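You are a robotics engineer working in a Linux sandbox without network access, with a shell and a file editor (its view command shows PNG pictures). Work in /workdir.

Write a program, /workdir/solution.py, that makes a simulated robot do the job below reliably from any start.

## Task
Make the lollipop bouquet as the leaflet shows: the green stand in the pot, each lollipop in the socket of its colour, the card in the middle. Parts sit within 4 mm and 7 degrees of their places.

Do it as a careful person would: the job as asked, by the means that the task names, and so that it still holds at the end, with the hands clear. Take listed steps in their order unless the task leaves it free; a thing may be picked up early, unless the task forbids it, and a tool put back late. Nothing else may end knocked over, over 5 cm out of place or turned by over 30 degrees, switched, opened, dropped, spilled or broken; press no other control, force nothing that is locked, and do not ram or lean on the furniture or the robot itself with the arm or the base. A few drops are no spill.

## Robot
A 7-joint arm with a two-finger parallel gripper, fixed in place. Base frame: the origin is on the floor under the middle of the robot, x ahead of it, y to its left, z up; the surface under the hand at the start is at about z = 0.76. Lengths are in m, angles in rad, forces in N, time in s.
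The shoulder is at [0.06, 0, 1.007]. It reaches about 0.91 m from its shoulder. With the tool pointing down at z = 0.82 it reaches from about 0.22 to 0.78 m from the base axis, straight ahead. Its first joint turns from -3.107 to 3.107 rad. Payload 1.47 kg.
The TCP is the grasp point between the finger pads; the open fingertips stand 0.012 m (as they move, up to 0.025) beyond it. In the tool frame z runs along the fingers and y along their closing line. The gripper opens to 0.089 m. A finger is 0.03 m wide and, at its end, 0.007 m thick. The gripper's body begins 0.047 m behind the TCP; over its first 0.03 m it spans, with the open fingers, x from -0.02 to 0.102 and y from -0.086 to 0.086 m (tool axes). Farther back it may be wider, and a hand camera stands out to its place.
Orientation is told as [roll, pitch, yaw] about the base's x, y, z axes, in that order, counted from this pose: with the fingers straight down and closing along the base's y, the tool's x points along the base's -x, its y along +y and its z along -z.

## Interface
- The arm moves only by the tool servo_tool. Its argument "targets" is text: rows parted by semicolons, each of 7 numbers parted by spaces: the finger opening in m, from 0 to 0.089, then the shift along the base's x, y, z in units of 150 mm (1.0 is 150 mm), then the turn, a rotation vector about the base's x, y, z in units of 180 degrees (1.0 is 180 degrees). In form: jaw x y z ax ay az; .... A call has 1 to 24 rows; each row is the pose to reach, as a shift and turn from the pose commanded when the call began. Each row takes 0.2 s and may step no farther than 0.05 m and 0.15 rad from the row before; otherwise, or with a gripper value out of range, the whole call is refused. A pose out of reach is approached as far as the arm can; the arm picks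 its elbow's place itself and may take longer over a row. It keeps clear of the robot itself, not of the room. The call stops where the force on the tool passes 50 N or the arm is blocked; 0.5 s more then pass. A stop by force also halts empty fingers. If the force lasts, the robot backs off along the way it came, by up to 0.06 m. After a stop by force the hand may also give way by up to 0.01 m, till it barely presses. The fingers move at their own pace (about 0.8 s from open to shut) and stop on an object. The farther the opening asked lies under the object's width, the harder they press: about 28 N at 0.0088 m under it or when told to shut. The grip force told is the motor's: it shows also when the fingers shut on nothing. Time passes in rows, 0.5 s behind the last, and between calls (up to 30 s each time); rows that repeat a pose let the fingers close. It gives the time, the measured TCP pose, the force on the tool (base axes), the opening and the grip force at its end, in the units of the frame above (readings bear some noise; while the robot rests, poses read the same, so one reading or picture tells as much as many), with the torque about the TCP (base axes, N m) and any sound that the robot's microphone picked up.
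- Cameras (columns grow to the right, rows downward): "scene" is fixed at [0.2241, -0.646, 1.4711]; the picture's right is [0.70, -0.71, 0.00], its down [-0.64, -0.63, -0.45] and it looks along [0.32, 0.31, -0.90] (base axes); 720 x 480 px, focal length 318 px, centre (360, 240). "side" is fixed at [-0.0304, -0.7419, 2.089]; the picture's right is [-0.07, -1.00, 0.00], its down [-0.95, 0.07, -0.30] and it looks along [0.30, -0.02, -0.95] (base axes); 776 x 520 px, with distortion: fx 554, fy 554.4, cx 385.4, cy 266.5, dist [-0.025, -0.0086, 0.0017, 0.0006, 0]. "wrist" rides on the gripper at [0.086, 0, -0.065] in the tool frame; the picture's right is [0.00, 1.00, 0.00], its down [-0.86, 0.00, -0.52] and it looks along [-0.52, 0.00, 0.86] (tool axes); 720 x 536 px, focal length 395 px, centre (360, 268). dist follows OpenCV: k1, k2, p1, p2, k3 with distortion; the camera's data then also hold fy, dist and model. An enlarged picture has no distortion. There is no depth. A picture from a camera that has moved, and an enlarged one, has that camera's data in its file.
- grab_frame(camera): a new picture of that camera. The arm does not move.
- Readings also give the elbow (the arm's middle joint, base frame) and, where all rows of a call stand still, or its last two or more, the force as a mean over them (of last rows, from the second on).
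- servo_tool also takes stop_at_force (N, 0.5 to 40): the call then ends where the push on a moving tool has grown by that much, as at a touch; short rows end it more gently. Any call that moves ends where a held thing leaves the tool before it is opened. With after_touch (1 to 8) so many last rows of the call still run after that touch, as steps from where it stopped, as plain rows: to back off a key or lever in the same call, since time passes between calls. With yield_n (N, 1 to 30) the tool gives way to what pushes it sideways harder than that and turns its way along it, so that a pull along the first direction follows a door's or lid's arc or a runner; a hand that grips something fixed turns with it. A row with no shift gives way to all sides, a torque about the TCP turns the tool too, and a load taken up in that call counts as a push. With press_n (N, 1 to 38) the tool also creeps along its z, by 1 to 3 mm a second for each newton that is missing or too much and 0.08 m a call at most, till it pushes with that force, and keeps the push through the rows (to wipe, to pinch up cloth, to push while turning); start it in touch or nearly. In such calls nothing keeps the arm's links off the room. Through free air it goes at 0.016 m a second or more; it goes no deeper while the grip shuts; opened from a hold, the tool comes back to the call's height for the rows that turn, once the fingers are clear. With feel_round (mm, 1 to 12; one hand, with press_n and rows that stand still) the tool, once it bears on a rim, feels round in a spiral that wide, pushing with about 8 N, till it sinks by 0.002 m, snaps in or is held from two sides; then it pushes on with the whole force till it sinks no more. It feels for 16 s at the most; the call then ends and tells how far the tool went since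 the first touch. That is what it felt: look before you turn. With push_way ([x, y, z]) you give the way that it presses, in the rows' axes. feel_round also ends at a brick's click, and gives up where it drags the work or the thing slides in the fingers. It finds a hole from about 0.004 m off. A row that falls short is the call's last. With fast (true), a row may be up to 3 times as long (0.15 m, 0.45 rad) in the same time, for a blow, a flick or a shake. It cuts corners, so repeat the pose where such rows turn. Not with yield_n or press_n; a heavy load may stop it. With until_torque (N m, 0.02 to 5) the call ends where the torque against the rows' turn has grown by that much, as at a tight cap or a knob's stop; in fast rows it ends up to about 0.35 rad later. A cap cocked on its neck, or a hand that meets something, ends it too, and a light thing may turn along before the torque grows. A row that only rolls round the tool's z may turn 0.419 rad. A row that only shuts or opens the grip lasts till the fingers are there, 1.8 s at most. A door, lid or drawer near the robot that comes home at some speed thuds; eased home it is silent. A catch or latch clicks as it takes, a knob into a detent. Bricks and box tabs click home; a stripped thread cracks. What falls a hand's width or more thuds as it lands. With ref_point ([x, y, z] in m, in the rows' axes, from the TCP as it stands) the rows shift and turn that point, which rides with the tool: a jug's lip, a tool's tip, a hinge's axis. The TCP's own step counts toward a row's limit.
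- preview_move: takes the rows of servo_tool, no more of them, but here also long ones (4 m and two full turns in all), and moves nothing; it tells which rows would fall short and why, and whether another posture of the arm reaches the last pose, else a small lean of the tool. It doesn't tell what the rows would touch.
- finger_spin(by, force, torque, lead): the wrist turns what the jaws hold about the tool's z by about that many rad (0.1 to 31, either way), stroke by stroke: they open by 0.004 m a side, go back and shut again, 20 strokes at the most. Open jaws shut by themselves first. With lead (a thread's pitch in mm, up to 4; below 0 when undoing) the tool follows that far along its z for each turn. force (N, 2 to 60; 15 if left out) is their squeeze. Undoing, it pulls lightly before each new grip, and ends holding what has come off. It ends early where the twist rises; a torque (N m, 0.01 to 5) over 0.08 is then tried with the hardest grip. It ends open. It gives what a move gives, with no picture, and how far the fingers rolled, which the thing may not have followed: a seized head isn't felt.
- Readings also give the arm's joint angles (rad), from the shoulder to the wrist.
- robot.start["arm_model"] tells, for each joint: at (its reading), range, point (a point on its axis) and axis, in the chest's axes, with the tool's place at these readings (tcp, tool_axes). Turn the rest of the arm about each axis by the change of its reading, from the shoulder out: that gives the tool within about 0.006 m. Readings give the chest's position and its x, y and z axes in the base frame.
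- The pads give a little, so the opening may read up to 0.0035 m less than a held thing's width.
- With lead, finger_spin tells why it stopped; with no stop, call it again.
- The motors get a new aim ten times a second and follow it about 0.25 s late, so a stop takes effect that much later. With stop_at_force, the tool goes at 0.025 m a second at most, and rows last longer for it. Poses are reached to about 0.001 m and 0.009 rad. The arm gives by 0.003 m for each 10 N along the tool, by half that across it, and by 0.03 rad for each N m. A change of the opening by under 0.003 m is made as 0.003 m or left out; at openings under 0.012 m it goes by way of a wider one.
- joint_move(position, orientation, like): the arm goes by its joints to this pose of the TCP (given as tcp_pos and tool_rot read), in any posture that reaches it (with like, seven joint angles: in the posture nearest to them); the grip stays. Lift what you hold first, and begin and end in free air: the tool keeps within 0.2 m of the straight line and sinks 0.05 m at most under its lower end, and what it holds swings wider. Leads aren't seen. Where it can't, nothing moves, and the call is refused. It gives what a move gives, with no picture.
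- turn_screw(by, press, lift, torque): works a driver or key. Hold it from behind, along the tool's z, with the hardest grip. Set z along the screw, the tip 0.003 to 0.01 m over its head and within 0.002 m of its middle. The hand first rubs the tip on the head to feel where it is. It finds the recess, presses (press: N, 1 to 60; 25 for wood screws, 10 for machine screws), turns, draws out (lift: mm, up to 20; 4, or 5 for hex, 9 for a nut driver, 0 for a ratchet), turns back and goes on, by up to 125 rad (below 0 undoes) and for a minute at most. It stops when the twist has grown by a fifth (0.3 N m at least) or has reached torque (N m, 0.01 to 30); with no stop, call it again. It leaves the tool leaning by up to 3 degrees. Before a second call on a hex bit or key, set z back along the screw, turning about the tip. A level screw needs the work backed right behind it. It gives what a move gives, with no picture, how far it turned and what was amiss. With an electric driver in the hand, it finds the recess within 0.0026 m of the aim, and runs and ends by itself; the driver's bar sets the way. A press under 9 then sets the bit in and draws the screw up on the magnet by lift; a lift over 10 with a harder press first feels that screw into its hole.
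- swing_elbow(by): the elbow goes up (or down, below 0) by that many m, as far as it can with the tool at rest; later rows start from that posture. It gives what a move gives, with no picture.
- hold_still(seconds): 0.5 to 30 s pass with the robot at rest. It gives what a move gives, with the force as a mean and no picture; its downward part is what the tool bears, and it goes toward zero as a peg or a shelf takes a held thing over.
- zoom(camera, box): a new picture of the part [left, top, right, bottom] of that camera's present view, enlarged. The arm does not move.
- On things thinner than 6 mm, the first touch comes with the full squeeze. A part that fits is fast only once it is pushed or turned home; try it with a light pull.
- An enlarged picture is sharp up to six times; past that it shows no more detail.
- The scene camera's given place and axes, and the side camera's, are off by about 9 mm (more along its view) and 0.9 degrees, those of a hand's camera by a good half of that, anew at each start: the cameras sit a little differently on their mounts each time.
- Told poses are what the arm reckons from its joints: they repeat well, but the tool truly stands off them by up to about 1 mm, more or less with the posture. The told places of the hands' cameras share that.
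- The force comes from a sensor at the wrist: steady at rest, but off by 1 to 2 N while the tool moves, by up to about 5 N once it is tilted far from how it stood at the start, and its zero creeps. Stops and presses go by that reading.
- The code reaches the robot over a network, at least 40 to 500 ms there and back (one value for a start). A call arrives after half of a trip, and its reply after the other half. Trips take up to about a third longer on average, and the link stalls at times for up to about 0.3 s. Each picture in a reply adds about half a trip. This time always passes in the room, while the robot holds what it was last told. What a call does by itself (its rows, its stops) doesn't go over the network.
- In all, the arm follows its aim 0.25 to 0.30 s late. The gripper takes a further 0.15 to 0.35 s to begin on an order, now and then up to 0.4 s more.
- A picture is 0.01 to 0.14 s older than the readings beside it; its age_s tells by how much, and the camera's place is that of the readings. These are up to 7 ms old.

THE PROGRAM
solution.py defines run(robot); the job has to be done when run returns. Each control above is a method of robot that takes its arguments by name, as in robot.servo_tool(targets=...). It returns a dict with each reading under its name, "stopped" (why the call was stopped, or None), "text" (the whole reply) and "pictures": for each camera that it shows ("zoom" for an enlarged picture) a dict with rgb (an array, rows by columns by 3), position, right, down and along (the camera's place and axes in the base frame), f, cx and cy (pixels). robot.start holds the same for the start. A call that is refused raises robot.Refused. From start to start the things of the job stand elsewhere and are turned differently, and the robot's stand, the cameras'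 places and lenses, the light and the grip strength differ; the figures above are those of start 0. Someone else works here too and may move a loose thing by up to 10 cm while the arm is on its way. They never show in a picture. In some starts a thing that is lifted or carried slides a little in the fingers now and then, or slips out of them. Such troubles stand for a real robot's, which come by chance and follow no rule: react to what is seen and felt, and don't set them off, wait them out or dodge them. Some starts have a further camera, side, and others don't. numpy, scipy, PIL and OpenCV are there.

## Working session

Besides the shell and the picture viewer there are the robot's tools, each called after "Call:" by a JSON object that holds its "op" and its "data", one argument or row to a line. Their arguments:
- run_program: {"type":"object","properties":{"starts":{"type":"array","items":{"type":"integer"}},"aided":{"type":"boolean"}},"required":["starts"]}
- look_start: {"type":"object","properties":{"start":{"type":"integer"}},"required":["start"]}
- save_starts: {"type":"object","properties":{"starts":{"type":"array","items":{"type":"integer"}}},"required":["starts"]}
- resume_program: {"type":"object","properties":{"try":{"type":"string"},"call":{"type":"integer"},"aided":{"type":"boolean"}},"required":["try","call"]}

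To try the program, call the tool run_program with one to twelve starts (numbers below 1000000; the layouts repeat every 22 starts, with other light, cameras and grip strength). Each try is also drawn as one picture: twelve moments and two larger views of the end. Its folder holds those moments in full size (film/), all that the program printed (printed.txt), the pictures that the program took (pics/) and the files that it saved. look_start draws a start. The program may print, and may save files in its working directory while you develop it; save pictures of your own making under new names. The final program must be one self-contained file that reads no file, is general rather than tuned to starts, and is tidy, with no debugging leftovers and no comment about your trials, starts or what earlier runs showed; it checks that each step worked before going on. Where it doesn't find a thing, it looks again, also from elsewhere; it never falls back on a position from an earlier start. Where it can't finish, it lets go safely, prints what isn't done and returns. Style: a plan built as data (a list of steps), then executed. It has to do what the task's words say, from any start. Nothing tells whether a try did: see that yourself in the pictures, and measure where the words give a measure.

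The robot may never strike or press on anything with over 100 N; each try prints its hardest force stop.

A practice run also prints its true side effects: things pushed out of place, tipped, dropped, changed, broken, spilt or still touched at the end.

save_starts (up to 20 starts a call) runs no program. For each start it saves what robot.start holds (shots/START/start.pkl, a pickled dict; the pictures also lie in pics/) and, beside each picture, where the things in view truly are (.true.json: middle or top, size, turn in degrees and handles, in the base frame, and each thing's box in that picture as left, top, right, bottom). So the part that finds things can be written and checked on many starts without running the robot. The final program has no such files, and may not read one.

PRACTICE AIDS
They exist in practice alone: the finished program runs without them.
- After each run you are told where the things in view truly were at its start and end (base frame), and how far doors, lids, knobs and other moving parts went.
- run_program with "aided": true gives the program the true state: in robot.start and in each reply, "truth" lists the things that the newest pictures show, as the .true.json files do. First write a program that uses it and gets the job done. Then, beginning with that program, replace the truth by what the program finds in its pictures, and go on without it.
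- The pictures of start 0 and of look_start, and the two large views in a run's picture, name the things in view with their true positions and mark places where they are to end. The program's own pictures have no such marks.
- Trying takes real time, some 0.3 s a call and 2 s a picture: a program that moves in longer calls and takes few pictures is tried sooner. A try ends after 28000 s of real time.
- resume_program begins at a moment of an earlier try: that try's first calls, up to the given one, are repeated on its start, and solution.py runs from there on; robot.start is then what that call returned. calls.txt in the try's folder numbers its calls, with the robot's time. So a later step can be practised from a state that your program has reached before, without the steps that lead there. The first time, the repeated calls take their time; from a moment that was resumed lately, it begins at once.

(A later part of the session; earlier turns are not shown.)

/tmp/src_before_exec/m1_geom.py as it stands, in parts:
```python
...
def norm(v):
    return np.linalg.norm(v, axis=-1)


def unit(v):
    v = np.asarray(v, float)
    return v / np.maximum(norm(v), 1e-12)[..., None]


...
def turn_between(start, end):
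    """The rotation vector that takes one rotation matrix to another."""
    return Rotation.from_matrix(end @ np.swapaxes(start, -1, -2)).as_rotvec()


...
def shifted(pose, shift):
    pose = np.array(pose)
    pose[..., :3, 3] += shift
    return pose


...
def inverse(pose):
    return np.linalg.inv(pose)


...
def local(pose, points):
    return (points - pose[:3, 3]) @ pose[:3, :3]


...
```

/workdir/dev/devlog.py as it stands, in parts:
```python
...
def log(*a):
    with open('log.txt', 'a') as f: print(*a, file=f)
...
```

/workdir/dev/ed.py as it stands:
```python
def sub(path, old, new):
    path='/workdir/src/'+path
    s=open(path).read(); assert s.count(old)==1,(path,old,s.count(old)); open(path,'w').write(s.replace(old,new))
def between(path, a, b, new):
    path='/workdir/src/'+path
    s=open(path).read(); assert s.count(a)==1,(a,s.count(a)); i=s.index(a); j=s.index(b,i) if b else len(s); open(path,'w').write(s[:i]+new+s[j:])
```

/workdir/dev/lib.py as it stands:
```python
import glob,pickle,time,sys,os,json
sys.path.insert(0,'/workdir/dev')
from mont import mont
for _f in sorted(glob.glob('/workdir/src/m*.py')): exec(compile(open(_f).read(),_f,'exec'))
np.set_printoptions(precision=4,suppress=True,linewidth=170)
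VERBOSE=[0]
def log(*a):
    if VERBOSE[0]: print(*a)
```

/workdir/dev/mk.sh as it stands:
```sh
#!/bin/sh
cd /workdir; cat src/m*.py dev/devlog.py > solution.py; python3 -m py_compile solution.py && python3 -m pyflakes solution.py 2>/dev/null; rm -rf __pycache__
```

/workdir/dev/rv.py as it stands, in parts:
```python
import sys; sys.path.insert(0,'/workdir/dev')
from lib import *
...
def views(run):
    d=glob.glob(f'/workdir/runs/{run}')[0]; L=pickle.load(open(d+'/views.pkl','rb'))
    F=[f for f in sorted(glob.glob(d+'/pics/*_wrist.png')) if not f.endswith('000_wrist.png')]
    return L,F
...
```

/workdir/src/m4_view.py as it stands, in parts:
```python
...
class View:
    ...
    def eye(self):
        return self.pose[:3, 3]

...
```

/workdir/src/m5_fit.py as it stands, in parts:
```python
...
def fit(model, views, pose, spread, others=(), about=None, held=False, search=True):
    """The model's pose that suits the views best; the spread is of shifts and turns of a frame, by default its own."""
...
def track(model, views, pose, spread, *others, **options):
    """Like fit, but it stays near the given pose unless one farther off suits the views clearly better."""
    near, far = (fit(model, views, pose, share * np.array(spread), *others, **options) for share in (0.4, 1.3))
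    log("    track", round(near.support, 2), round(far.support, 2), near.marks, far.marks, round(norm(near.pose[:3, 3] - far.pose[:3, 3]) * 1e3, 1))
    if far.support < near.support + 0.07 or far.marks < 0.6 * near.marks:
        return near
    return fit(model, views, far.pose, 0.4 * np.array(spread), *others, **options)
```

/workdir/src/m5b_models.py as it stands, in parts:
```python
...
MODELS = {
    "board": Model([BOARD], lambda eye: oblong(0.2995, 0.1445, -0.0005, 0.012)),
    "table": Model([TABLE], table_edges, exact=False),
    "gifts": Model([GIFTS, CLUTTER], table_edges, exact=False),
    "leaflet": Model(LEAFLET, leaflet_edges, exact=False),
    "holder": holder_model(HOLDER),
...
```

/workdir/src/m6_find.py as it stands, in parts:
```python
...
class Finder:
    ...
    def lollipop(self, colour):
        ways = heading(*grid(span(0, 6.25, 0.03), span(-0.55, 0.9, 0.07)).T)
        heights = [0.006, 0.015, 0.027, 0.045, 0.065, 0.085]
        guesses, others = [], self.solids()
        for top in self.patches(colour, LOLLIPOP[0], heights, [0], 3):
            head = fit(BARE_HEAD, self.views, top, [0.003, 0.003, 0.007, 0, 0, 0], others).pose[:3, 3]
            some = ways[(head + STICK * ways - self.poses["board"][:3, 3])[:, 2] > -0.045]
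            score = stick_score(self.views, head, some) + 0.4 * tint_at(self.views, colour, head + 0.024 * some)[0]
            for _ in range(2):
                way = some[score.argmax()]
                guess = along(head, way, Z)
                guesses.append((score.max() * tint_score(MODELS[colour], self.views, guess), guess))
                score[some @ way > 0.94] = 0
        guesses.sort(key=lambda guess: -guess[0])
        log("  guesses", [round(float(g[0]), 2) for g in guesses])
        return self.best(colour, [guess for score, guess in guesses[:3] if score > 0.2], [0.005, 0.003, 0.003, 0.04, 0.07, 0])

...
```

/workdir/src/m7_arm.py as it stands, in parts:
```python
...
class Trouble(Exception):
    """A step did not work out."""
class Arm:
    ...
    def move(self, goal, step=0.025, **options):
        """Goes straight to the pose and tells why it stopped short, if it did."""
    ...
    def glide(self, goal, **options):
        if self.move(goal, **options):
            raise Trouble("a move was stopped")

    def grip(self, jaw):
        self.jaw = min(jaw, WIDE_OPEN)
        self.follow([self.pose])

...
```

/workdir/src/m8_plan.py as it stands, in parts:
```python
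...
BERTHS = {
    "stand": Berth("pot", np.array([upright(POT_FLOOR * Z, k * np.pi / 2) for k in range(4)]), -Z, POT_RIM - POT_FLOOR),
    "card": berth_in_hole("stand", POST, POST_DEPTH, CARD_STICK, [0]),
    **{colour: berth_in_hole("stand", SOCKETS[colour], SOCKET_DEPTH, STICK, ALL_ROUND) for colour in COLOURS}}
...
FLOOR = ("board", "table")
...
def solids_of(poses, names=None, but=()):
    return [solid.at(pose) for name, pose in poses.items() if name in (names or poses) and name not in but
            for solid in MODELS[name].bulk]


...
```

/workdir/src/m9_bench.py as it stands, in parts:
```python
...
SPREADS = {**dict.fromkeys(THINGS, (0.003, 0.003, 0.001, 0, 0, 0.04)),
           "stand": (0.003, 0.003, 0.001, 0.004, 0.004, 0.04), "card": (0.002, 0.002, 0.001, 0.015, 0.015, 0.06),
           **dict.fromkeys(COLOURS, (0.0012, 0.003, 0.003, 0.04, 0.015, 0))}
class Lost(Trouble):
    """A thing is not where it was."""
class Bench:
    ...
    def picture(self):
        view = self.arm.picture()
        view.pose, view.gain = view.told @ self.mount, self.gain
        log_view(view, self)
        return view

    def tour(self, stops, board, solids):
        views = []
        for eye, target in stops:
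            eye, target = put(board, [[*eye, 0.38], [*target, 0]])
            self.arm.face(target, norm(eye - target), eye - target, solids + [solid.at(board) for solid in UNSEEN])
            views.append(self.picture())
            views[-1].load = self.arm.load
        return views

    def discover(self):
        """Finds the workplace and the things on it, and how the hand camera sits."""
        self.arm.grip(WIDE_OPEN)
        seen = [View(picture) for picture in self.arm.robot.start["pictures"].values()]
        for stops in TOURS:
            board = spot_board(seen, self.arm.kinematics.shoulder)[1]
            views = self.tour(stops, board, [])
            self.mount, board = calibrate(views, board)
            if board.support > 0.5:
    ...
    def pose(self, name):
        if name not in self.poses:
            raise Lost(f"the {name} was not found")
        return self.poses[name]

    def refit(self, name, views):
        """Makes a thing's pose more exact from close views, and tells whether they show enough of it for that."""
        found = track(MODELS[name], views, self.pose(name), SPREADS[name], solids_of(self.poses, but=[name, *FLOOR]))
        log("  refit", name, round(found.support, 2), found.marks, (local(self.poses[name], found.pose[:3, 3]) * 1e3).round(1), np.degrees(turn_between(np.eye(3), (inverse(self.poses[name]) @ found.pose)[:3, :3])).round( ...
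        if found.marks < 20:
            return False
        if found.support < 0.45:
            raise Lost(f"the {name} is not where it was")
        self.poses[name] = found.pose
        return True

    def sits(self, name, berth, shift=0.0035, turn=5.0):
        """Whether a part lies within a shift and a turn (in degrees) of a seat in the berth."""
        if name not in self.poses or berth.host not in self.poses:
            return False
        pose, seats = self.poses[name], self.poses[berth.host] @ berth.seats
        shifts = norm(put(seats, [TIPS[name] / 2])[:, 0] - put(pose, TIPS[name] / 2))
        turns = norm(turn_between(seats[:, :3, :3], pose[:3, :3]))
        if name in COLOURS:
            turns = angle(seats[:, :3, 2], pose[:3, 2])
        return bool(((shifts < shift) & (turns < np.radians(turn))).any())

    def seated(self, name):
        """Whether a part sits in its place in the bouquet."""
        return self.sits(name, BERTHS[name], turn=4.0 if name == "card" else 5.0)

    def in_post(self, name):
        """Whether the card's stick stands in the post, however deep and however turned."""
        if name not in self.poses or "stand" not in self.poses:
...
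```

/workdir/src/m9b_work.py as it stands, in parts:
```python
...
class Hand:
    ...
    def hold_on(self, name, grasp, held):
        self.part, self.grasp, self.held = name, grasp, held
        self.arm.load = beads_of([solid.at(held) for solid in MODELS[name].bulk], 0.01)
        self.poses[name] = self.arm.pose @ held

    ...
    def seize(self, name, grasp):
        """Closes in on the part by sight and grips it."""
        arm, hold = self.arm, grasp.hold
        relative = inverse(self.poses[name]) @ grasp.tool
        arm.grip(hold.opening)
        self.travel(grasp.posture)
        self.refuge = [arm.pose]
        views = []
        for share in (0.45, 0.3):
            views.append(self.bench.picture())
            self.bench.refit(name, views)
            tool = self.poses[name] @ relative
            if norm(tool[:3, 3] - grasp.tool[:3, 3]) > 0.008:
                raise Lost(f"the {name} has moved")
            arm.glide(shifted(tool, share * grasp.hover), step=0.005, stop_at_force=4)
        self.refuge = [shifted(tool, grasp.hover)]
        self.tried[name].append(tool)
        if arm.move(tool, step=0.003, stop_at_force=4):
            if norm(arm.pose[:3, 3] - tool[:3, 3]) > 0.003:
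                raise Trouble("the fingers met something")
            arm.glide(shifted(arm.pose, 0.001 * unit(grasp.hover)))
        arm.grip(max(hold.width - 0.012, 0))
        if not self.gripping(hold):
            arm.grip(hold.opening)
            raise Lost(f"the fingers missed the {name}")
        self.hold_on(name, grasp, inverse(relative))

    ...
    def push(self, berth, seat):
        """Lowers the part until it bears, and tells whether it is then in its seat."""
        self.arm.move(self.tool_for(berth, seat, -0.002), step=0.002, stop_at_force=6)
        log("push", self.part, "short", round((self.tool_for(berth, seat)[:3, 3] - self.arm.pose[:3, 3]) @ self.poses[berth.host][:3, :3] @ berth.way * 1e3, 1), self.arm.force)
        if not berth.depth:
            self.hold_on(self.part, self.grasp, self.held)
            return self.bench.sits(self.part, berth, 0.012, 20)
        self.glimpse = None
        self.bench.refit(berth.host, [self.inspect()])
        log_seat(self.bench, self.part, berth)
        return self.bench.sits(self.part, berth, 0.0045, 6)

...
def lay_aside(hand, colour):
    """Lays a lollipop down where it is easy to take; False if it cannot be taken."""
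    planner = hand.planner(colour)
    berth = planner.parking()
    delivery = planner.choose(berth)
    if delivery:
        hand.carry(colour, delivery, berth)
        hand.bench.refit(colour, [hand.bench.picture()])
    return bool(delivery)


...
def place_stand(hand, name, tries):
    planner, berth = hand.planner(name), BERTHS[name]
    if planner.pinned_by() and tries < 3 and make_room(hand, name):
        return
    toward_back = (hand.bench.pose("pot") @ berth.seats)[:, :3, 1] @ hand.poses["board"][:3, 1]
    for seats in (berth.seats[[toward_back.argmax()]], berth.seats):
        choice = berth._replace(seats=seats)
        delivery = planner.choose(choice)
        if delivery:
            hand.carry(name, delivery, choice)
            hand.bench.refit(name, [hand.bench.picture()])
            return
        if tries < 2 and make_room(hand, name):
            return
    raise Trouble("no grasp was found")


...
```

```bash
cd /workdir; f(){ grep -v '^jump off\|^  find\|^  guesses\|^  File\|^    [~^a-z]\|^$\|^Trace\|^During' runs/$1/log.txt | cut -c1-135; }; f 016_start1 | awk '/== carry stand/{n++} n==1' | head -16;  f 016_start1 | grep 'found stand'; f 016_start3 | awk '/== carry stand/{n++} n==1' | head -10; f 016_start3 | grep 'found stand' | head -2; echo; f 016_start3 | awk '/== carry yellow/{n++} n==1' | grep -v '^    \.' | head -8;  f 016_start3 | grep 'found yellow\|found blue'; echo; f 016_start6 | grep '^  seat red\|refit red\|^== carry\|push red' | head -24
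```

```text
== carry stand pot 1 0.036 2.0 3.88
    . 29.6 [ 308.7 -399.2 1043.4] 0.0361 0.0 [ 0.1 -0.1 -0.2]  
    . 32.9 [ 142.3 -674.1  918.8] 0.0361 0.1 [ 0.2 -0.1  0.3]  
  picture 6
  refit stand 0.85 254 [ 0.3  0.9 -0.7] [ 0.  -0.  -0.1] doubt [0.1 0.1 0.2 1.4 1.3 1.8]
    . 36.0 [ 140.2 -673.9  872.9] 0.0361 0.0 [ 0.  -0.2  0.2]  
  picture 7
  refit stand 0.49 488 [ 0.1  0.1 -0.3] [ 0. -0. -0.] doubt [0.1 0.1 0.2 1.3 1.3 1.6]
    . 37.8 [ 140.2 -673.8  861. ] 0.0361 0.0 [0.1 0.  0. ]  
    . 40.2 [ 140.5 -673.7  837.2] 0.0361 0.0 [ 0.  -0.2  0. ]  
    . 41.7 [ 140.6 -674.2  837.7] 0.0061 0.1 [-0.1 -0.1  0.1]  
    . 43.1 [ 140.6 -674.2  837.6] 0.0361 0.1 [ 0.1 -0.1  0.1]  
<run_path>.Lost: the fingers missed the stand
    . 47.3 [ 140.7 -674.   917.3] 0.0361 0.0 [ 0.1 -0.2  0. ]  
    . 48.9 [ 140.8 -674.   917.2] 0.0885 0.0 [ 0.  -0.2 -0.3]  
    . 50.2 [ 133.2 -632.9  917.7] 0.0885 0.0 [0.3 0.1 0.5]  
found stand [248.3 -78.6   1. ]
found stand [197.6 -29.5   0.5]
found stand [18.6  3.6 50.3]
found stand [19.1  2.7 50.7]
== carry stand pot 1 0.036 2.0 3.82
    . 30.6 [ 292.9 -405.6 1043.9] 0.0357 0.0 [-0.4 -0.5  0.1]  
    . 33.0 [ 155.7 -662.7  916.6] 0.0357 0.0 [-0.3 -0.4  0.7]  
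  picture 6
  refit stand 0.83 254 [-0.3  0.1 -0.1] [-0. -0.  0.] doubt [0.1 0.1 0.2 1.4 1.4 1.8]
    . 36.1 [ 155.6 -663.1  872.9] 0.0357 0.1 [-0.4 -0.3  0.4]  
  picture 7
  refit stand 0.45 487 [-0. -0. -0.] [-0. -0.  0.] doubt [0.1 0.1 0.2 1.3 1.3 1.7]
<run_path>.Lost: the stand is not where it was
    . 39.4 [ 155.6 -662.6  916.9] 0.0357 0.1 [-0.1 -0.2  0. ]  
found stand [217.9 -75.9  -0.4]
found stand [123.1 -83.3   0.4]

== carry yellow board 1 0.014 -1.81 -0.35
  picture 50
  refit yellow 0.84 70 [ 2.  -0.6  2.8] [ 1.2 -1.7 -0. ] doubt [0.4 0.2 0.2 2.7 5.5 0. ]
  picture 51
  refit yellow 0.78 121 [-2.1 -0.5 -1.9] [ 1. -4. -0.] doubt [0.2 0.1 0.2 2.2 4.7 0. ]
                       ~~~~~~~~~^^^^^^^^^^^^^^
<run_path>.Lost: the yellow has moved
  picture 52
found yellow [-266.3  149.9   14.3]
found blue [-231.4   89.4   15.1]
found yellow [-266.2  150.2   13.9]
found blue [-231.4   89.7   14.6]
found yellow [-265.9  149.6   15.4]
found blue [-10.4  47.6 164.9]
found yellow [-265.5  150.1   13.7]
found blue [-10.5  48.1 164.6]
found yellow [-265.5  149.8   13.9]
found blue None
found blue [ -9.9  47.3 165.1]
found yellow [-265.4  149.9   14.1]
found blue [-10.5  47.4 164.7]
found yellow [-265.6  149.9   14.1]
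found blue [-10.   47.8 164.9]
found yellow [-265.7  150.    14.6]
found blue [-10.5  47.5 164.9]

== carry stand pot 1 0.036 2.0 3.8
== carry red stand 0 0.046 0.44 2.26
  refit red 0.85 114 [-0.3 -0.3  0.3] [ 0.2  0.  -0. ] doubt [0.4 0.1 0.1 2.  4.  0. ]
  refit red 0.83 230 [-0. -0. -0.] [-0.1 -0.   0. ] doubt [0.3 0.1 0.1 1.2 3.3 0. ]
push red short -0.2 [0.1 0.  0.6]
  seat red [-1.6 -0.1 -0.1] [0.  1.1 0.4]
  refit red 0.83 92 [ 0.1  3.  -0.3] [ 1.6 -0.2 -0. ] doubt [0.4 0.1 0.1 2.5 5.3 0. ]
  seat red [-1.6  1.2 -0.5] [1.7 0.9 0.4]
== carry blue stand 0 0.046 1.44 3.32
== carry purple stand 0 0.046 1.05 2.88
== carry red stand 0 0.046 1.78 3.77
  refit red 0.81 53 [ 4.3 -0.8 -0.4] [-2.  -0.1 -0. ] doubt [0.2 0.3 0.7 8.9 5.2 0. ]
  refit red 0.8 122 [0.1 0.5 0.9] [ 0.1 -0.  -0. ] doubt [0.1 0.2 0.4 7.6 5.  0. ]
push red short -0.8 [-0.5  1.5  2.5]
  seat red [-0.8 -1.3  0.5] [ 0.2 -0.1 -0.1]
  refit red 0.81 68 [ 0.6  1.9 -3.7] [ 0.2  0.2 -0. ] doubt [0.2 0.3 0.6 9.1 4.8 0. ]
  seat red [ 0.1  0.3 -3.2] [ 0.4  0.1 -0.1]
== carry yellow board 1 0.014 -0.3 1.56
== carry orange stand 0 0.038 -0.08 1.27
== carry yellow stand 0 0.046 2.0 3.74
== carry card stand 1 0.02 1.72 3.16
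```

```bash
cd /workdir; f(){ grep -v '^jump off\|^  find\|^  guesses\|^  File\|^    [~^a-z]\|^$\|^Trace\|^During\|^    \.' runs/$1/log.txt | cut -c1-135; }; f 016_start6 | awk '/== carry blue/{n++} n==1' | grep 'refit stand\|picture\|== \|seat' | head -26; rm -f pics/a.png; python3 dev/rv.py 016_start3 50 51 52 53 o
```

```text
== carry blue stand 0 0.046 1.44 3.32
  picture 20
  picture 21
  picture 22
  picture 23
  refit stand 0.84 195 [ 1.6  0.1 -0.4] [-0.  0. -0.] doubt [0.1 0.1 0.3 1.4 1.5 1.7]
  picture 24
  refit stand 0.85 225 [-0.1  0.  -0.3] [ 0. -0. -0.] doubt [0.1 0.1 0.2 1.2 1.3 1.2]
  picture 25
  refit stand 0.87 220 [-0.4 -0.6  0.3] [-0.1 -0.   0.2] doubt [0.1 0.1 0.1 1.2 1.2 1.2]
  seat blue [-0.3 -0.1  0.5] [-0.   0.4 -0.2]
  picture 26
  seat blue [-0.5 -0.3 -1. ] [ 0.1  0.8 -0.2]
  seat orange [ 58.2  84.5 124.8] [23.8 90.1 -2.5]
== carry purple stand 0 0.046 1.05 2.88
  picture 27
  picture 28
  picture 29
  picture 30
  refit stand 0.81 203 [1.  0.1 0.3] [ 0.   0.  -0.1] doubt [0.4 0.2 0.2 1.3 1.3 2.7]
  picture 31
  refit stand 0.81 189 [ 0.  -0.2  0.4] [ 0.   0.1 -0. ] doubt [0.3 0.1 0.1 1.2 1.3 2.4]
  picture 32
  refit stand 0.8 174 [ 0.4  0.9 -0.3] [ 0.  -0.  -0.2] doubt [0.3 0.1 0.1 1.2 1.3 2.6]
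  seat purple [-1.   0.6 -0.2] [ 0.1 -0.2 -0.4]
  picture 33
```

View /workdir/pics/a.png

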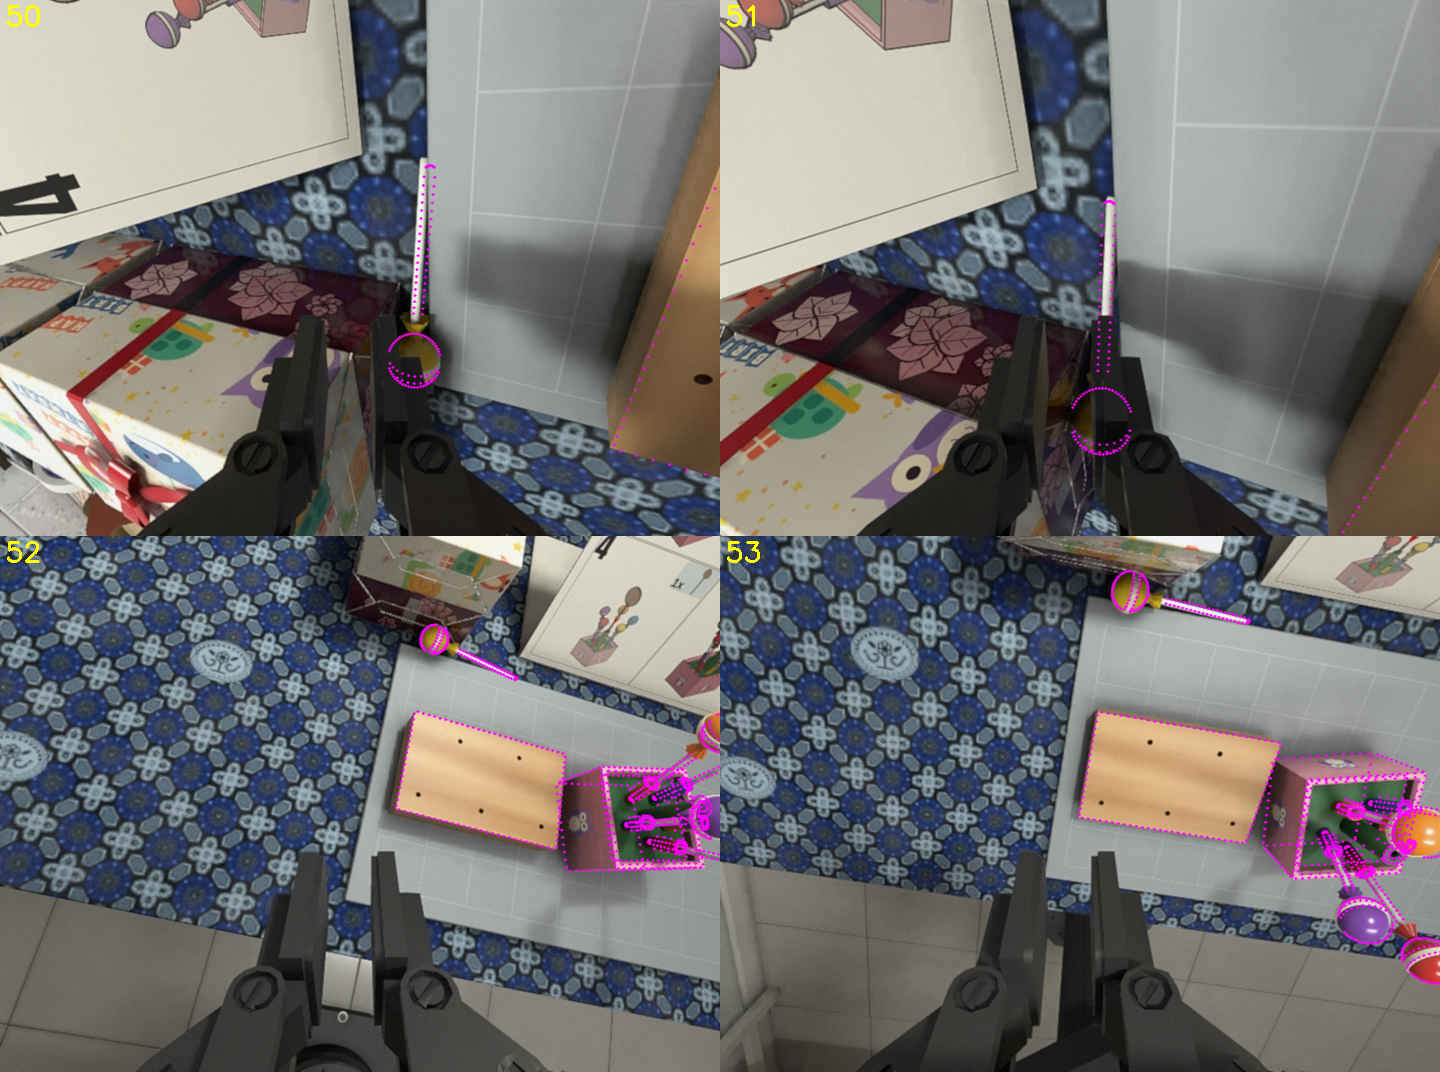

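```bash
cd /workdir; f(){ grep -v '^jump off\|^  find\|^  guesses\|^  File\|^    [~^a-z]\|^$\|^Trace\|^During\|^    \.' runs/$1/log.txt | cut -c1-135; }; f 016_start5 | awk '/== carry card/{n++} n==1' | grep -v found | head -32; n=$(f 016_start5 | awk '/== carry card/{n++} n==1' | grep picture | head -1 | awk '{print $2}'); rm -f pics/a.png; python3 dev/rv.py 016_start5 $((n)) $((n+3)) $((n+4)) $((n+5)) $((n+6)) $((n+7)) $((n+8)) $((n+9)) $((n+10))
```

```text
== carry card stand 1 0.02 1.72 3.08
  picture 54
  refit card 0.79 62 [ 0.8  0.2 -0.6] [ 0.  -0.2 -0.1] doubt [ 0.2  0.5  0.2  5.8  2.1 22.8]
  picture 55
  refit card 0.82 114 [ 0.2 -0.2 -0.1] [-0.  -0.1 -0.2] doubt [ 0.1  0.5  0.2  5.6  1.5 22.7]
  picture 56
  held card 0.82 49 at [-44.9  -0.1 -21.2] tip [75.   0.  77.1] turn [-0.   0.6  0. ]
  picture 57
  held card 0.82 98 at [-44.9   0.  -21.1] tip [74.8 -0.  77.3] turn [ 0.  -0.1 -0.1]
  refit stand 0.0 1 [ 0.  0. -0.] [ 0. -0. -0.] doubt [ 1.2  1.2  0.4  1.6  1.6 16. ]
  picture 58
  held card 0.85 98 at [-44.    0.2 -21.6] tip [74.7 -0.1 78.1] turn [ 0.1 -0.6 -0.1]
  refit stand 0.9 26 [1.1 0.3 0. ] [-0.  0.  0.] doubt [ 0.3  0.4  0.3  1.6  1.6 16. ]
  picture 59
  held card 0.85 98 at [-43.2   0.2 -22.4] tip [74.6 -0.1 78.4] turn [-0.  -0.5  0. ]
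  refit stand 0.9 46 [ 0.2 -0.3  0. ] [-0.   0.   0.1] doubt [0.2 0.3 0.3 1.5 1.5 4.6]
push card short -1.9 [ 0.   0.3 -0.2]
  picture 60
  held card 0.86 24 at [-42.7   0.2 -22.9] tip [73.9 -0.2 79.2] turn [ 0.  -0.7 -0. ]
  refit stand 0.86 114 [0.4 0.6 0.1] [-0.1  0.  -0. ] doubt [0.1 0.2 0.1 1.3 1.3 2. ]
  seat card [-0.2  0.8  2.1] [ 0.6  0.2 -0.1]
  picture 61
  picture 62
  picture 63
  seat card [ 0.   0.7 -0. ] [ 0.4  0.2 35.6]
== turn 35.6 3.2 0 2.0
  picture 64
  refit card 0.77 79 [-0.3  0.3 -0.1] [ 0.2 -0.   0.1] doubt [0.5 0.1 0.4 1.6 6.  2.9]
  picture 65
  refit card 0.71 158 [ 0.1 -0.  -0.2] [-0.1  0.   0.1] doubt [0.4 0.  0.4 1.1 5.9 2. ]
  picture 66
  picture 67
```

View /workdir/pics/a.png

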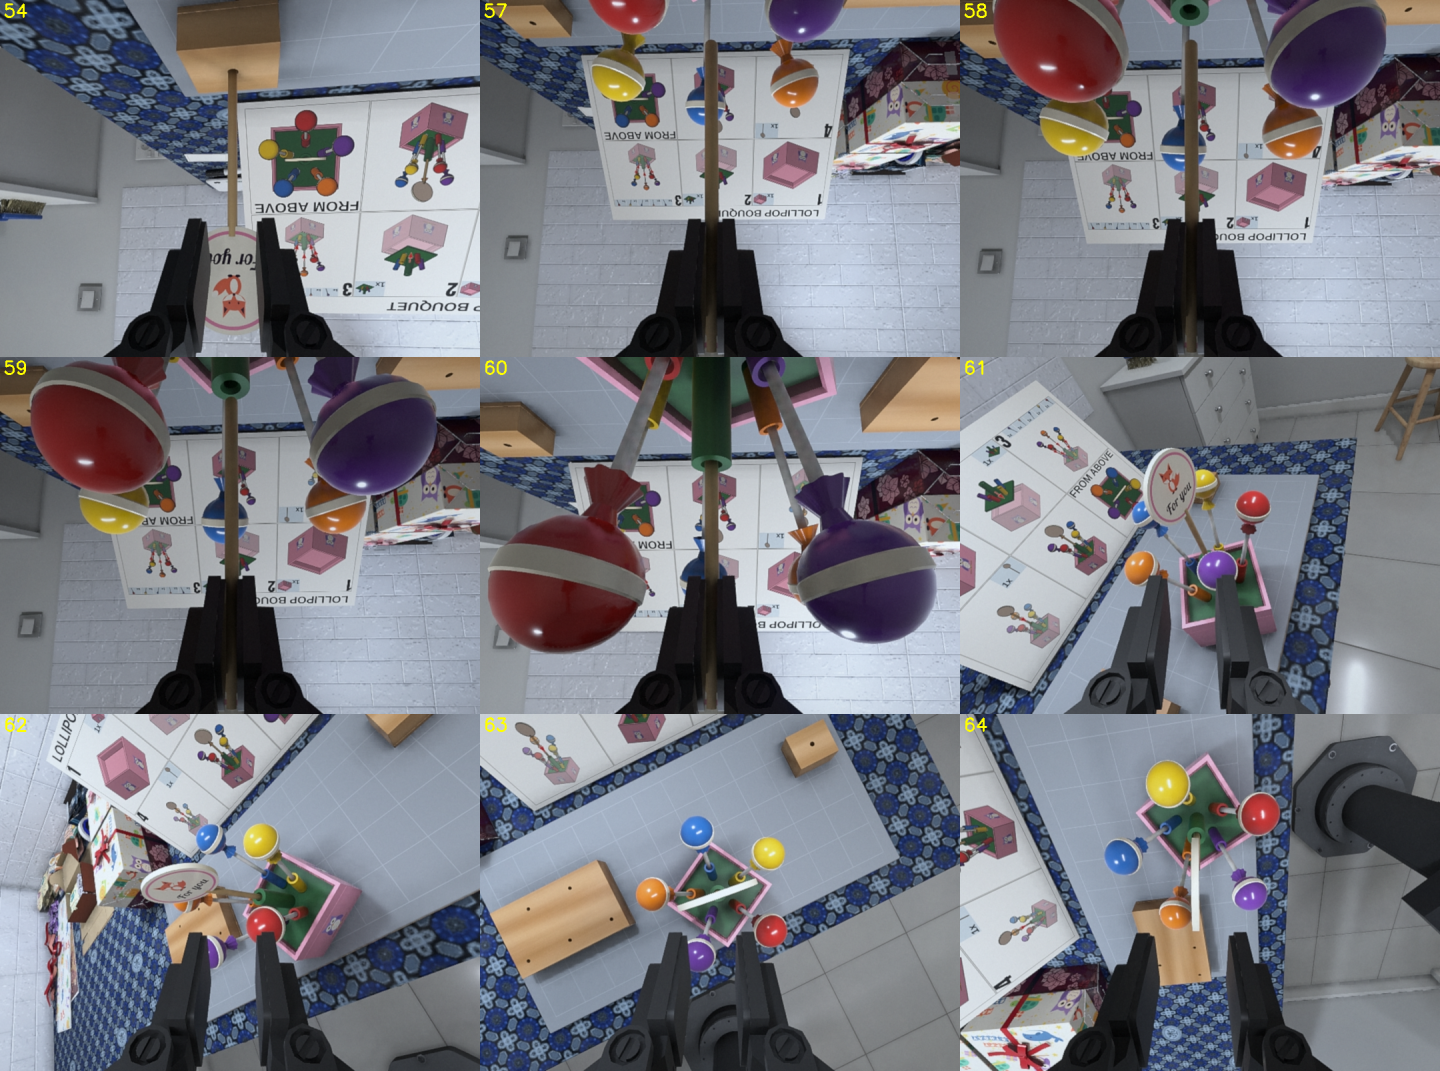

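```bash
cd /workdir; grep -B9 -A1 'left the tool' runs/016_start6/log.txt | cut -c1-150; grep 'found yellow' runs/016_start6/log.txt
python3 - <<'EOF'
import sys; sys.path.insert(0,'/workdir/dev')
from ed import *
between('m9_bench.py','    def refit(self','    def sits(','''    def refit(self, name, views):
        """Makes a thing's pose more exact from close views, and tells whether they show enough of it for that."""
        model, others = MODELS[name], solids_of(self.poses, but=[name, *FLOOR])
        found = newest = track(model, views, self.pose(name), SPREADS[name], others)
        if len(views) > 1:
            newest = fit(model, views[-1:], found.pose, 0.3 * np.array(SPREADS[name]), others, search=False)
        log("  refit", name, round(min(found.support, newest.support), 2), newest.marks, (local(self.poses[name], found.pose[:3, 3]) * 1e3).round(1), np.degrees(turn_between(np.eye(3), (inverse(self.poses[name]) @ found.pose)[:3, :3])).round(1))
        if newest.marks < 20:
            return False
        if min(found.support, newest.support) < 0.45:
            raise Lost(f"the {name} is not where it was")
        riders = [part for part in BERTHS if BERTHS[part].host == name and self.seated(part)]
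        for part in riders:
            self.poses[part] = found.pose @ inverse(self.poses[name]) @ self.poses[part]
        if name == "stand" and self.seated(name):
            self.poses["pot"] = found.pose @ inverse(self.poses[name]) @ self.poses["pot"]
        self.poses[name] = found.pose
        return True

    def confirm(self, name):
        """Looks whether a part that was just let go has stayed there; a seated one is taken to lie on its seat."""
        released = self.poses[name]
        was_seated = self.seated(name)
        self.refit(name, [self.picture()])
        if was_seated and self.sits(name, BERTHS[name], 0.006, 6):
            self.poses[name] = released

''')
between('m9b_work.py','        views = []\n        for share in (0.45, 0.3)','        arm.grip(max(hold','''        views = []
        for share in (0.45, 0):
            views.append(self.bench.picture())
            self.bench.refit(name, views)
            tool = self.poses[name] @ relative
            if norm(tool[:3, 3] - grasp.tool[:3, 3]) > 0.008:
                raise Lost(f"the {name} has moved")
            self.refuge = [shifted(tool, grasp.hover)]
            arm.glide(shifted(tool, 0.45 * grasp.hover), step=0.005, stop_at_force=4)
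        self.tried[name].append(tool)
        if arm.move(tool, step=0.003, stop_at_force=4):
            if norm(arm.pose[:3, 3] - tool[:3, 3]) > 0.003:
                raise Trouble("the fingers met something")
            arm.glide(shifted(arm.pose, 0.001 * unit(grasp.hover)))
        self.bench.refit(name, [*views, self.bench.picture()])
'''.replace('for share in (0.45, 0):','for _ in range(2):'))
sub('m9b_work.py','        self.hold_on(name, grasp, inverse(relative))','        self.hold_on(name, grasp, inverse(relative))')
s=open('/workdir/src/m9b_work.py').read()
s=s.replace('hand.bench.refit(colour, [hand.bench.picture()])','hand.bench.confirm(colour)').replace('hand.bench.refit(name, [hand.bench.picture()])','hand.bench.confirm(name)')
open('/workdir/src/m9b_work.py','w').write(s)
sub('m9b_work.py',"return self.bench.sits(self.part, berth, 0.0045, 6)","return self.bench.sits(self.part, berth, 0.0045, 6)")
EOF
dev/mk.sh
```

```text
    . 261.5 [ 481.7 -452.9 1047.3] 0.0043 22.0 [-0.4  0.5 -0.4]  
jump off by 0.01 
    . 262.9 [ 213.2 -601.2 1046.7] 0.0043 21.9 [-0.4  0.5  0.1]  
jump off by 0.01 
    . 265.1 [ 213.9 -602.2  867.4] 0.0043 21.3 [-0.1  0.2 -0.2]  
jump off by 0.02 
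  picture 44
    track 0.67 0.68 37 37 0.5
  held yellow 0.79 74 at [-44.    0.1  30. ] tip [65.4  0.2  6. ] turn [-0.1  0.5 -0. ]
    . 269.1 [ 203.  -604.7  809.1] 0.0 19.8 [0.1 0.  0.3] stopped in row 14: the held thing left the tool; the commanded pose is now the measured one 
Traceback (most recent call last):
found yellow [-367.2  163.5    6.5]
found yellow [249.8 -98.3  14.5]
found yellow [ 28.  -24.3 166.1]
found yellow [ 28.1 -24.1 165.9]
```

Call:
{"op": "run_program", "data": {
  "starts": [7,8,9,10,11,22,28,44]
}}

```text
start 7: the program ran to its end; ended at 477 s after 294 calls; force stops 0; side effects: none; picture: runs/017_start7/film.png
truly, at the start (base frame, m): pink flower pot middle [0.239, -0.686, 0.802], turned 87.0 degrees; green stand middle [0.112, -0.574, 0.801], turned 11.0 degrees; red lollipop middle [0.264, -0.564, 0.778], turned 116.0 degrees; yellow lollipop middle [0.309, -0.347, 0.773], turned 89.0 degrees; blue lollipop middle [0.538, -0.499, 0.775], turned -129.0 degrees; orange lollipop middle [0.33, -0.456, 0.778], turned -176.0 degrees; purple lollipop middle [0.306, -0.278, 0.764], turned -79.0 degrees; round greeting card middle [0.167, -0.776, 0.867], turned -135.0 degrees
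truly, at the end (base frame, m): pink flower pot middle [0.239, -0.686, 0.802], turned 87.0 degrees; green stand middle [0.24, -0.686, 0.851], turned -93.0 degrees; red lollipop middle [0.197, -0.684, 0.888], turned 80.0 degrees; yellow lollipop middle [0.224, -0.727, 0.888], turned 169.0 degrees; blue lollipop middle [0.273, -0.714, 0.888], turned -18.0 degrees; orange lollipop middle [0.276, -0.663, 0.888], turned -105.0 degrees; purple lollipop middle [0.229, -0.645, 0.888], turned -33.0 degrees; round greeting card middle [0.24, -0.687, 0.917], turned -94.0 degrees; card holder middle [0.166, -0.775, 0.784], turned -135.0 degrees; leaflet middle [0.449, -0.788, 0.893], turned -135.0 degrees; grey work board middle [0.294, -0.562, 0.764], turned -135.0 degrees
Trouble with the green stand in the pot: the stand cannot be brought to its place as it is held.
Trouble with the green stand in the pot: the stand cannot be brought to its place as it is held.
The bouquet is done.

start 8: the program ran to its end; ended at 478 s after 289 calls; force stops 0; side effects: none; picture: runs/017_start8/film.png
truly, at the start (base frame, m): pink flower pot middle [0.4, -0.503, 0.802], turned -68.0 degrees; green stand middle [0.202, -0.583, 0.801], turned -6.0 degrees; red lollipop middle [0.661, -0.328, 0.774], turned 4.0 degrees; yellow lollipop middle [0.62, -0.273, 0.769], turned -148.0 degrees; blue lollipop middle [0.353, -0.599, 0.778], turned -137.0 degrees; orange lollipop middle [0.325, -0.366, 0.777], turned -111.0 degrees; purple lollipop middle [0.595, -0.413, 0.778], turned -26.0 degrees; round greeting card middle [0.237, -0.706, 0.867], turned -135.0 degrees; card holder middle [0.237, -0.704, 0.784], turned -135.0 degrees; grey work board middle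 [0.364, -0.491, 0.764], turned -135.0 degrees
truly, at the end (base frame, m): pink flower pot middle [0.4, -0.504, 0.802], turned -68.0 degrees; green stand middle [0.401, -0.504, 0.851], turned -158.0 degrees; red lollipop middle [0.385, -0.464, 0.888], turned -8.0 degrees; yellow lollipop middle [0.358, -0.507, 0.888], turned -74.0 degrees; blue lollipop middle [0.39, -0.545, 0.888], turned -3.0 degrees; orange lollipop middle [0.437, -0.527, 0.888], turned -25.0 degrees; purple lollipop middle [0.434, -0.476, 0.888], turned -60.0 degrees; round greeting card middle [0.401, -0.504, 0.917], turned -158.0 degrees; grey work board middle [0.364, -0.491, 0.764], turned -135.0 degrees; lollipop holder middle [0.499, -0.357, 0.784], turned -135.0 degrees; leaflet middle [0.535, -0.694, 0.893], turned -135.0 degrees
The bouquet is done.

start 9: the program ran to its end; ended at 499 s after 289 calls; force stops 0; side effects: none; picture: runs/017_start9/film.png
truly, at the start (base frame, m): pink flower pot middle [0.496, 0.197, 0.802], turned 146.0 degrees; green stand middle [0.656, 0.112, 0.801], turned -33.0 degrees; red lollipop middle [0.396, 0.121, 0.774], turned 70.0 degrees; yellow lollipop middle [0.378, 0.222, 0.788], turned -131.0 degrees; blue lollipop middle [0.526, 0.431, 0.794], turned 15.0 degrees; orange lollipop middle [0.331, 0.237, 0.778], turned 52.0 degrees; purple lollipop middle [0.338, 0.499, 0.769], turned -28.0 degrees; round greeting card middle [0.741, 0.061, 0.867], turned -45.0 degrees; lollipop holder middle [0.392, 0.322, 0.784], turned -45.0 degrees; grey work board middle [0.527, 0.187, 0.764], turned -45.0 degrees
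truly, at the end (base frame, m): pink flower pot middle [0.49, 0.198, 0.802], turned 141.0 degrees; green stand middle [0.306, 0.173, 0.799], turned 118.0 degrees; red lollipop middle [0.329, 0.116, 0.785], turned -137.0 degrees; yellow lollipop middle [0.616, 0.041, 0.778], turned 168.0 degrees; blue lollipop middle [0.512, 0.043, 0.778], turned 48.0 degrees; orange lollipop middle [0.67, 0.052, 0.778], turned -15.0 degrees; purple lollipop middle [0.338, 0.499, 0.769], turned -28.0 degrees; round greeting card middle [0.741, 0.06, 0.867], turned -45.0 degrees; grey work board middle [0.527, 0.187, 0.764], turned -45.0 degrees; lollipop holder middle [0.392, 0.322, 0.784], turned -45.0 degrees
truly, parts that move: upper blank right front tab turns from 90 (shut) to 0 (open) degrees: -0 at the start, -0 to -0 on the way, -0 at the end; lower blank right front tab turns from 90 (shut) to 0 (open) degrees: -0 at the start, -0 to -0 on the way, -0 at the end
Trouble with the orange lollipop in its socket: the stand was not found.
Trouble with the green stand in the pot: the stand was not found.
Trouble with the green stand in the pot: the stand was not found.
Trouble with the green stand in the pot: the stand was not found.
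Not done: the green stand in the pot; the red lollipop in its socket; the yellow lollipop in its socket; the blue lollipop in its socket; the orange lollipop in its socket; the purple lollipop in its socket; the card in the middle; the card facing the red lollipop.

start 10: the program ran to its end; ended at 444 s after 265 calls; force stops 0; side effects: none; picture: runs/017_start10/film.png
truly, at the start (base frame, m): pink flower pot middle [0.34, -0.641, 0.802], turned -35.0 degrees; green stand middle [0.35, -0.442, 0.801], turned -47.0 degrees; red lollipop middle [0.617, -0.421, 0.778], turned 145.0 degrees; yellow lollipop middle [0.31, -0.514, 0.781], turned -7.0 degrees; blue lollipop middle [0.515, -0.283, 0.778], turned -99.0 degrees; orange lollipop middle [0.416, -0.334, 0.775], turned 21.0 degrees; purple lollipop middle [0.435, -0.577, 0.778], turned -140.0 degrees; round greeting card middle [0.273, -0.741, 0.867], turned -135.0 degrees; lollipop holder middle [0.534, -0.392, 0.784], turned -135.0 degrees; grey work board middle [0.4, -0.527, 0.764], turned -135.0 degrees
truly, at the end (base frame, m): pink flower pot middle [0.34, -0.641, 0.802], turned -35.0 degrees; green stand middle [0.34, -0.642, 0.851], turned -125.0 degrees; red lollipop middle [0.305, -0.617, 0.888], turned 94.0 degrees; yellow lollipop middle [0.306, -0.667, 0.888], turned -60.0 degrees; blue lollipop middle [0.354, -0.683, 0.888], turned 43.0 degrees; orange lollipop middle [0.383, -0.641, 0.888], turned -44.0 degrees; purple lollipop middle [0.353, -0.601, 0.888], turned -27.0 degrees; round greeting card middle [0.34, -0.642, 0.917], turned -125.0 degrees; card holder middle [0.272, -0.739, 0.784], turned -135.0 degrees; grey work board middle [0.4, -0.527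, 0.764], turned -135.0 degrees; leaflet middle [0.586, -0.727, 0.893], turned -135.0 degrees
truly, parts that move: upper blank right front tab turns from 90 (shut) to 0 (open) degrees: -0 at the start, -0 to -0 on the way, -0 at the end
The bouquet is done.

start 11: the program ran to its end; ended at 430 s after 245 calls; force stops 0; side effects: none; picture: runs/017_start11/film.png
truly, at the start (base frame, m): pink flower pot middle [0.368, -0.486, 0.802], turned 133.0 degrees; green stand middle [0.219, -0.65, 0.801], turned -118.0 degrees; red lollipop middle [0.62, -0.413, 0.795], turned -94.0 degrees; yellow lollipop middle [0.51, -0.454, 0.778], turned -100.0 degrees; blue lollipop middle [0.426, -0.405, 0.778], turned 78.0 degrees; orange lollipop middle [0.273, -0.535, 0.778], turned -162.0 degrees; purple lollipop middle [0.501, -0.235, 0.773], turned -95.0 degrees; round greeting card middle [0.308, -0.705, 0.867], turned -135.0 degrees; grey work board middle [0.435, -0.491, 0.764], turned -135.0 degrees; card holder middle [0.308, -0.704, 0.784], turned -135.0 degrees
truly, at the end (base frame, m): pink flower pot middle [0.369, -0.486, 0.802], turned 133.0 degrees; green stand middle [0.369, -0.486, 0.851], turned -137.0 degrees; red lollipop middle [0.34, -0.455, 0.888], turned -94.0 degrees; yellow lollipop middle [0.33, -0.504, 0.888], turned 150.0 degrees; blue lollipop middle [0.374, -0.529, 0.888], turned 101.0 degrees; orange lollipop middle [0.411, -0.494, 0.888], turned 3.0 degrees; purple lollipop middle [0.39, -0.449, 0.888], turned -57.0 degrees; round greeting card middle [0.368, -0.486, 0.917], turned -137.0 degrees; grey work board middle [0.435, -0.491, 0.764], turned -135.0 degrees; lollipop holder middle [0.569,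 -0.357, 0.784], turned -135.0 degrees; card holder middle [0.308, -0.703, 0.784], turned -135.0 degrees
The bouquet is done.

start 22: the program ran to its end; ended at 652 s after 393 calls; force stops 0; side effects: none; picture: runs/017_start22/film.png
truly, at the start (base frame, m): pink flower pot middle [0.416, -0.587, 0.802], turned -45.0 degrees; green stand middle [0.166, -0.605, 0.801], turned -89.0 degrees; red lollipop middle [0.333, -0.521, 0.778], turned -78.0 degrees; yellow lollipop middle [0.713, -0.273, 0.769], turned 78.0 degrees; blue lollipop middle [0.289, -0.457, 0.775], turned 57.0 degrees; orange lollipop middle [0.535, -0.2, 0.769], turned -118.0 degrees; purple lollipop middle [0.422, -0.38, 0.778], turned 168.0 degrees; round greeting card middle [0.273, -0.741, 0.867], turned -135.0 degrees; grey work board middle [0.4, -0.527, 0.764], turned -135.0 degrees
truly, at the end (base frame, m): pink flower pot middle [0.416, -0.587, 0.802], turned -45.0 degrees; green stand middle [0.417, -0.587, 0.851], turned -135.0 degrees; red lollipop middle [0.386, -0.556, 0.888], turned -52.0 degrees; yellow lollipop middle [0.379, -0.606, 0.888], turned 60.0 degrees; blue lollipop middle [0.423, -0.629, 0.888], turned -2.0 degrees; orange lollipop middle [0.459, -0.594, 0.888], turned -7.0 degrees; purple lollipop middle [0.436, -0.549, 0.888], turned 70.0 degrees; round greeting card middle [0.417, -0.586, 0.917], turned -102.0 degrees; grey work board middle [0.4, -0.527, 0.764], turned -135.0 degrees; leaflet middle [0.552, -0.757, 0.893], turned -135.0 degrees; lollipop holder middle [0.534, -0.392, 0.784], turned -135.0 degrees; card holder middle [0.273, -0.739, 0.784], turned -135.0 degrees
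truly, parts that move: upper blank right front tab turns from 90 (shut) to 0 (open) degrees: -0 at the start, -0 to -0 on the way, -0 at the end; lower blank right front tab turns from 90 (shut) to 0 (open) degrees: -0 at the start, -0 to -0 on the way, -0 at the end; upper blank front wall turns from 90 (shut) to 0 (open) degrees: 0 at the start, 0 to 0 on the way, 0 at the end; lower blank front wall turns from 90 (shut) to 0 (open) degrees: 0 at the start, 0 to 0 on the way, 0 at the end; upper blank right wall turns from 90 (shut) to 0 (open) degrees: 0 at the start, 0 to 0 on the way, 0 at the end
Trouble with the orange lollipop in its socket: the orange was not found.
Trouble with the orange lollipop in its socket: the orange was not found.
Trouble with the orange lollipop in its socket: no grasp was found.
Trouble with the orange lollipop in its socket: the orange was not found.
Not done: the orange lollipop in its socket; the card facing the red lollipop.

start 28: the program ran to its end; ended at 407 s after 251 calls; force stops 0; side effects: none; picture: runs/017_start28/film.png
truly, at the start (base frame, m): pink flower pot middle [0.425, -0.485, 0.802], turned 132.0 degrees; green stand middle [0.214, -0.607, 0.801], turned -8.0 degrees; red lollipop middle [0.328, -0.382, 0.773], turned 57.0 degrees; yellow lollipop middle [0.75, -0.311, 0.769], turned 39.0 degrees; blue lollipop middle [0.497, -0.317, 0.778], turned 128.0 degrees; orange lollipop middle [0.352, -0.547, 0.778], turned -157.0 degrees; purple lollipop middle [0.296, -0.498, 0.778], turned 4.0 degrees; round greeting card middle [0.291, -0.724, 0.867], turned -133.0 degrees; grey work board middle [0.41, -0.505, 0.764], turned -133.0 degrees; card holder middle [0.29, -0.722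, 0.784], turned -133.0 degrees; lollipop holder middle [0.54, -0.366, 0.784], turned -133.0 degrees
truly, at the end (base frame, m): pink flower pot middle [0.425, -0.485, 0.802], turned 132.0 degrees; green stand middle [0.426, -0.485, 0.851], turned -138.0 degrees; red lollipop middle [0.397, -0.453, 0.888], turned 173.0 degrees; yellow lollipop middle [0.386, -0.503, 0.888], turned 125.0 degrees; blue lollipop middle [0.497, -0.317, 0.778], turned 128.0 degrees; orange lollipop middle [0.468, -0.494, 0.888], turned 163.0 degrees; purple lollipop middle [0.447, -0.448, 0.888], turned -32.0 degrees; round greeting card middle [0.291, -0.724, 0.867], turned -133.0 degrees; grey work board middle [0.41, -0.505, 0.764], turned -133.0 degrees; lollipop holder middle [0.54, -0.366, 0.784], turned -133.0 degrees; leaflet middle [0.583, -0.714, 0.893], turned -134.0 degrees
truly, parts that move: upper blank right front tab turns from 90 (shut) to 0 (open) degrees: -0 at the start, -0 to -0 on the way, -0 at the end; lower blank right front tab turns from 90 (shut) to 0 (open) degrees: -0 at the start, -0 to -0 on the way, -0 at the end
Trouble with the blue lollipop in its socket: no grasp was found.
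Trouble with the blue lollipop in its socket: no grasp was found.
Trouble with the blue lollipop in its socket: no grasp was found.
Trouble with the blue lollipop in its socket: no grasp was found.
Trouble with the blue lollipop in its socket: no grasp was found.
Trouble with the blue lollipop in its socket: no grasp was found.
Not done: the blue lollipop in its socket; the card in the middle; the card facing the red lollipop.

start 44: the program ran to its end; ended at 745 s after 441 calls; force stops 0; side effects: none; picture: runs/017_start44/film.png
truly, at the start (base frame, m): pink flower pot middle [0.416, -0.587, 0.802], turned -45.0 degrees; green stand middle [0.166, -0.605, 0.801], turned -89.0 degrees; red lollipop middle [0.333, -0.521, 0.778], turned -78.0 degrees; yellow lollipop middle [0.713, -0.273, 0.769], turned 78.0 degrees; blue lollipop middle [0.289, -0.457, 0.775], turned 57.0 degrees; orange lollipop middle [0.535, -0.2, 0.769], turned -118.0 degrees; purple lollipop middle [0.422, -0.38, 0.778], turned 168.0 degrees; round greeting card middle [0.273, -0.741, 0.867], turned -135.0 degrees
truly, at the end (base frame, m): pink flower pot middle [0.416, -0.587, 0.802], turned -45.0 degrees; green stand middle [0.416, -0.587, 0.851], turned -135.0 degrees; red lollipop middle [0.385, -0.556, 0.888], turned -78.0 degrees; yellow lollipop middle [0.378, -0.607, 0.888], turned 62.0 degrees; blue lollipop middle [0.423, -0.629, 0.888], turned -145.0 degrees; orange lollipop middle [0.458, -0.593, 0.888], turned -1.0 degrees; purple lollipop middle [0.435, -0.548, 0.888], turned 70.0 degrees; round greeting card middle [0.416, -0.587, 0.917], turned -135.0 degrees; grey work board middle [0.4, -0.527, 0.764], turned -135.0 degrees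; leaflet middle [0.552, -0.757, 0.893], turned -135.0 degrees; lollipop holder middle [0.534, -0.392, 0.784], turned -135.0 degrees; card holder middle [0.273, -0.74, 0.784], turned -135.0 degrees
truly, parts that move: upper blank right front tab turns from 90 (shut) to 0 (open) degrees: -0 at the start, -0 to -0 on the way, -0 at the end; lower blank right front tab turns from 90 (shut) to 0 (open) degrees: -0 at the start, -0 to -0 on the way, -0 at the end; upper blank front wall turns from 90 (shut) to 0 (open) degrees: 0 at the start, 0 to 0 on the way, 0 at the end; lower blank front wall turns from 90 (shut) to 0 (open) degrees: 0 at the start, 0 to 0 on the way, 0 at the end; upper blank right wall turns from 90 (shut) to 0 (open) degrees: 0 at the start, 0 to 0 on the way, 0 at the end
Trouble with the blue lollipop in its socket: a move was stopped.
Trouble with the purple lollipop in its socket: the purple was not found.
Trouble with the blue lollipop in its socket: the blue cannot be brought to its place as it is held.
Trouble with the blue lollipop in its socket: a move was stopped.
The bouquet is done.
```

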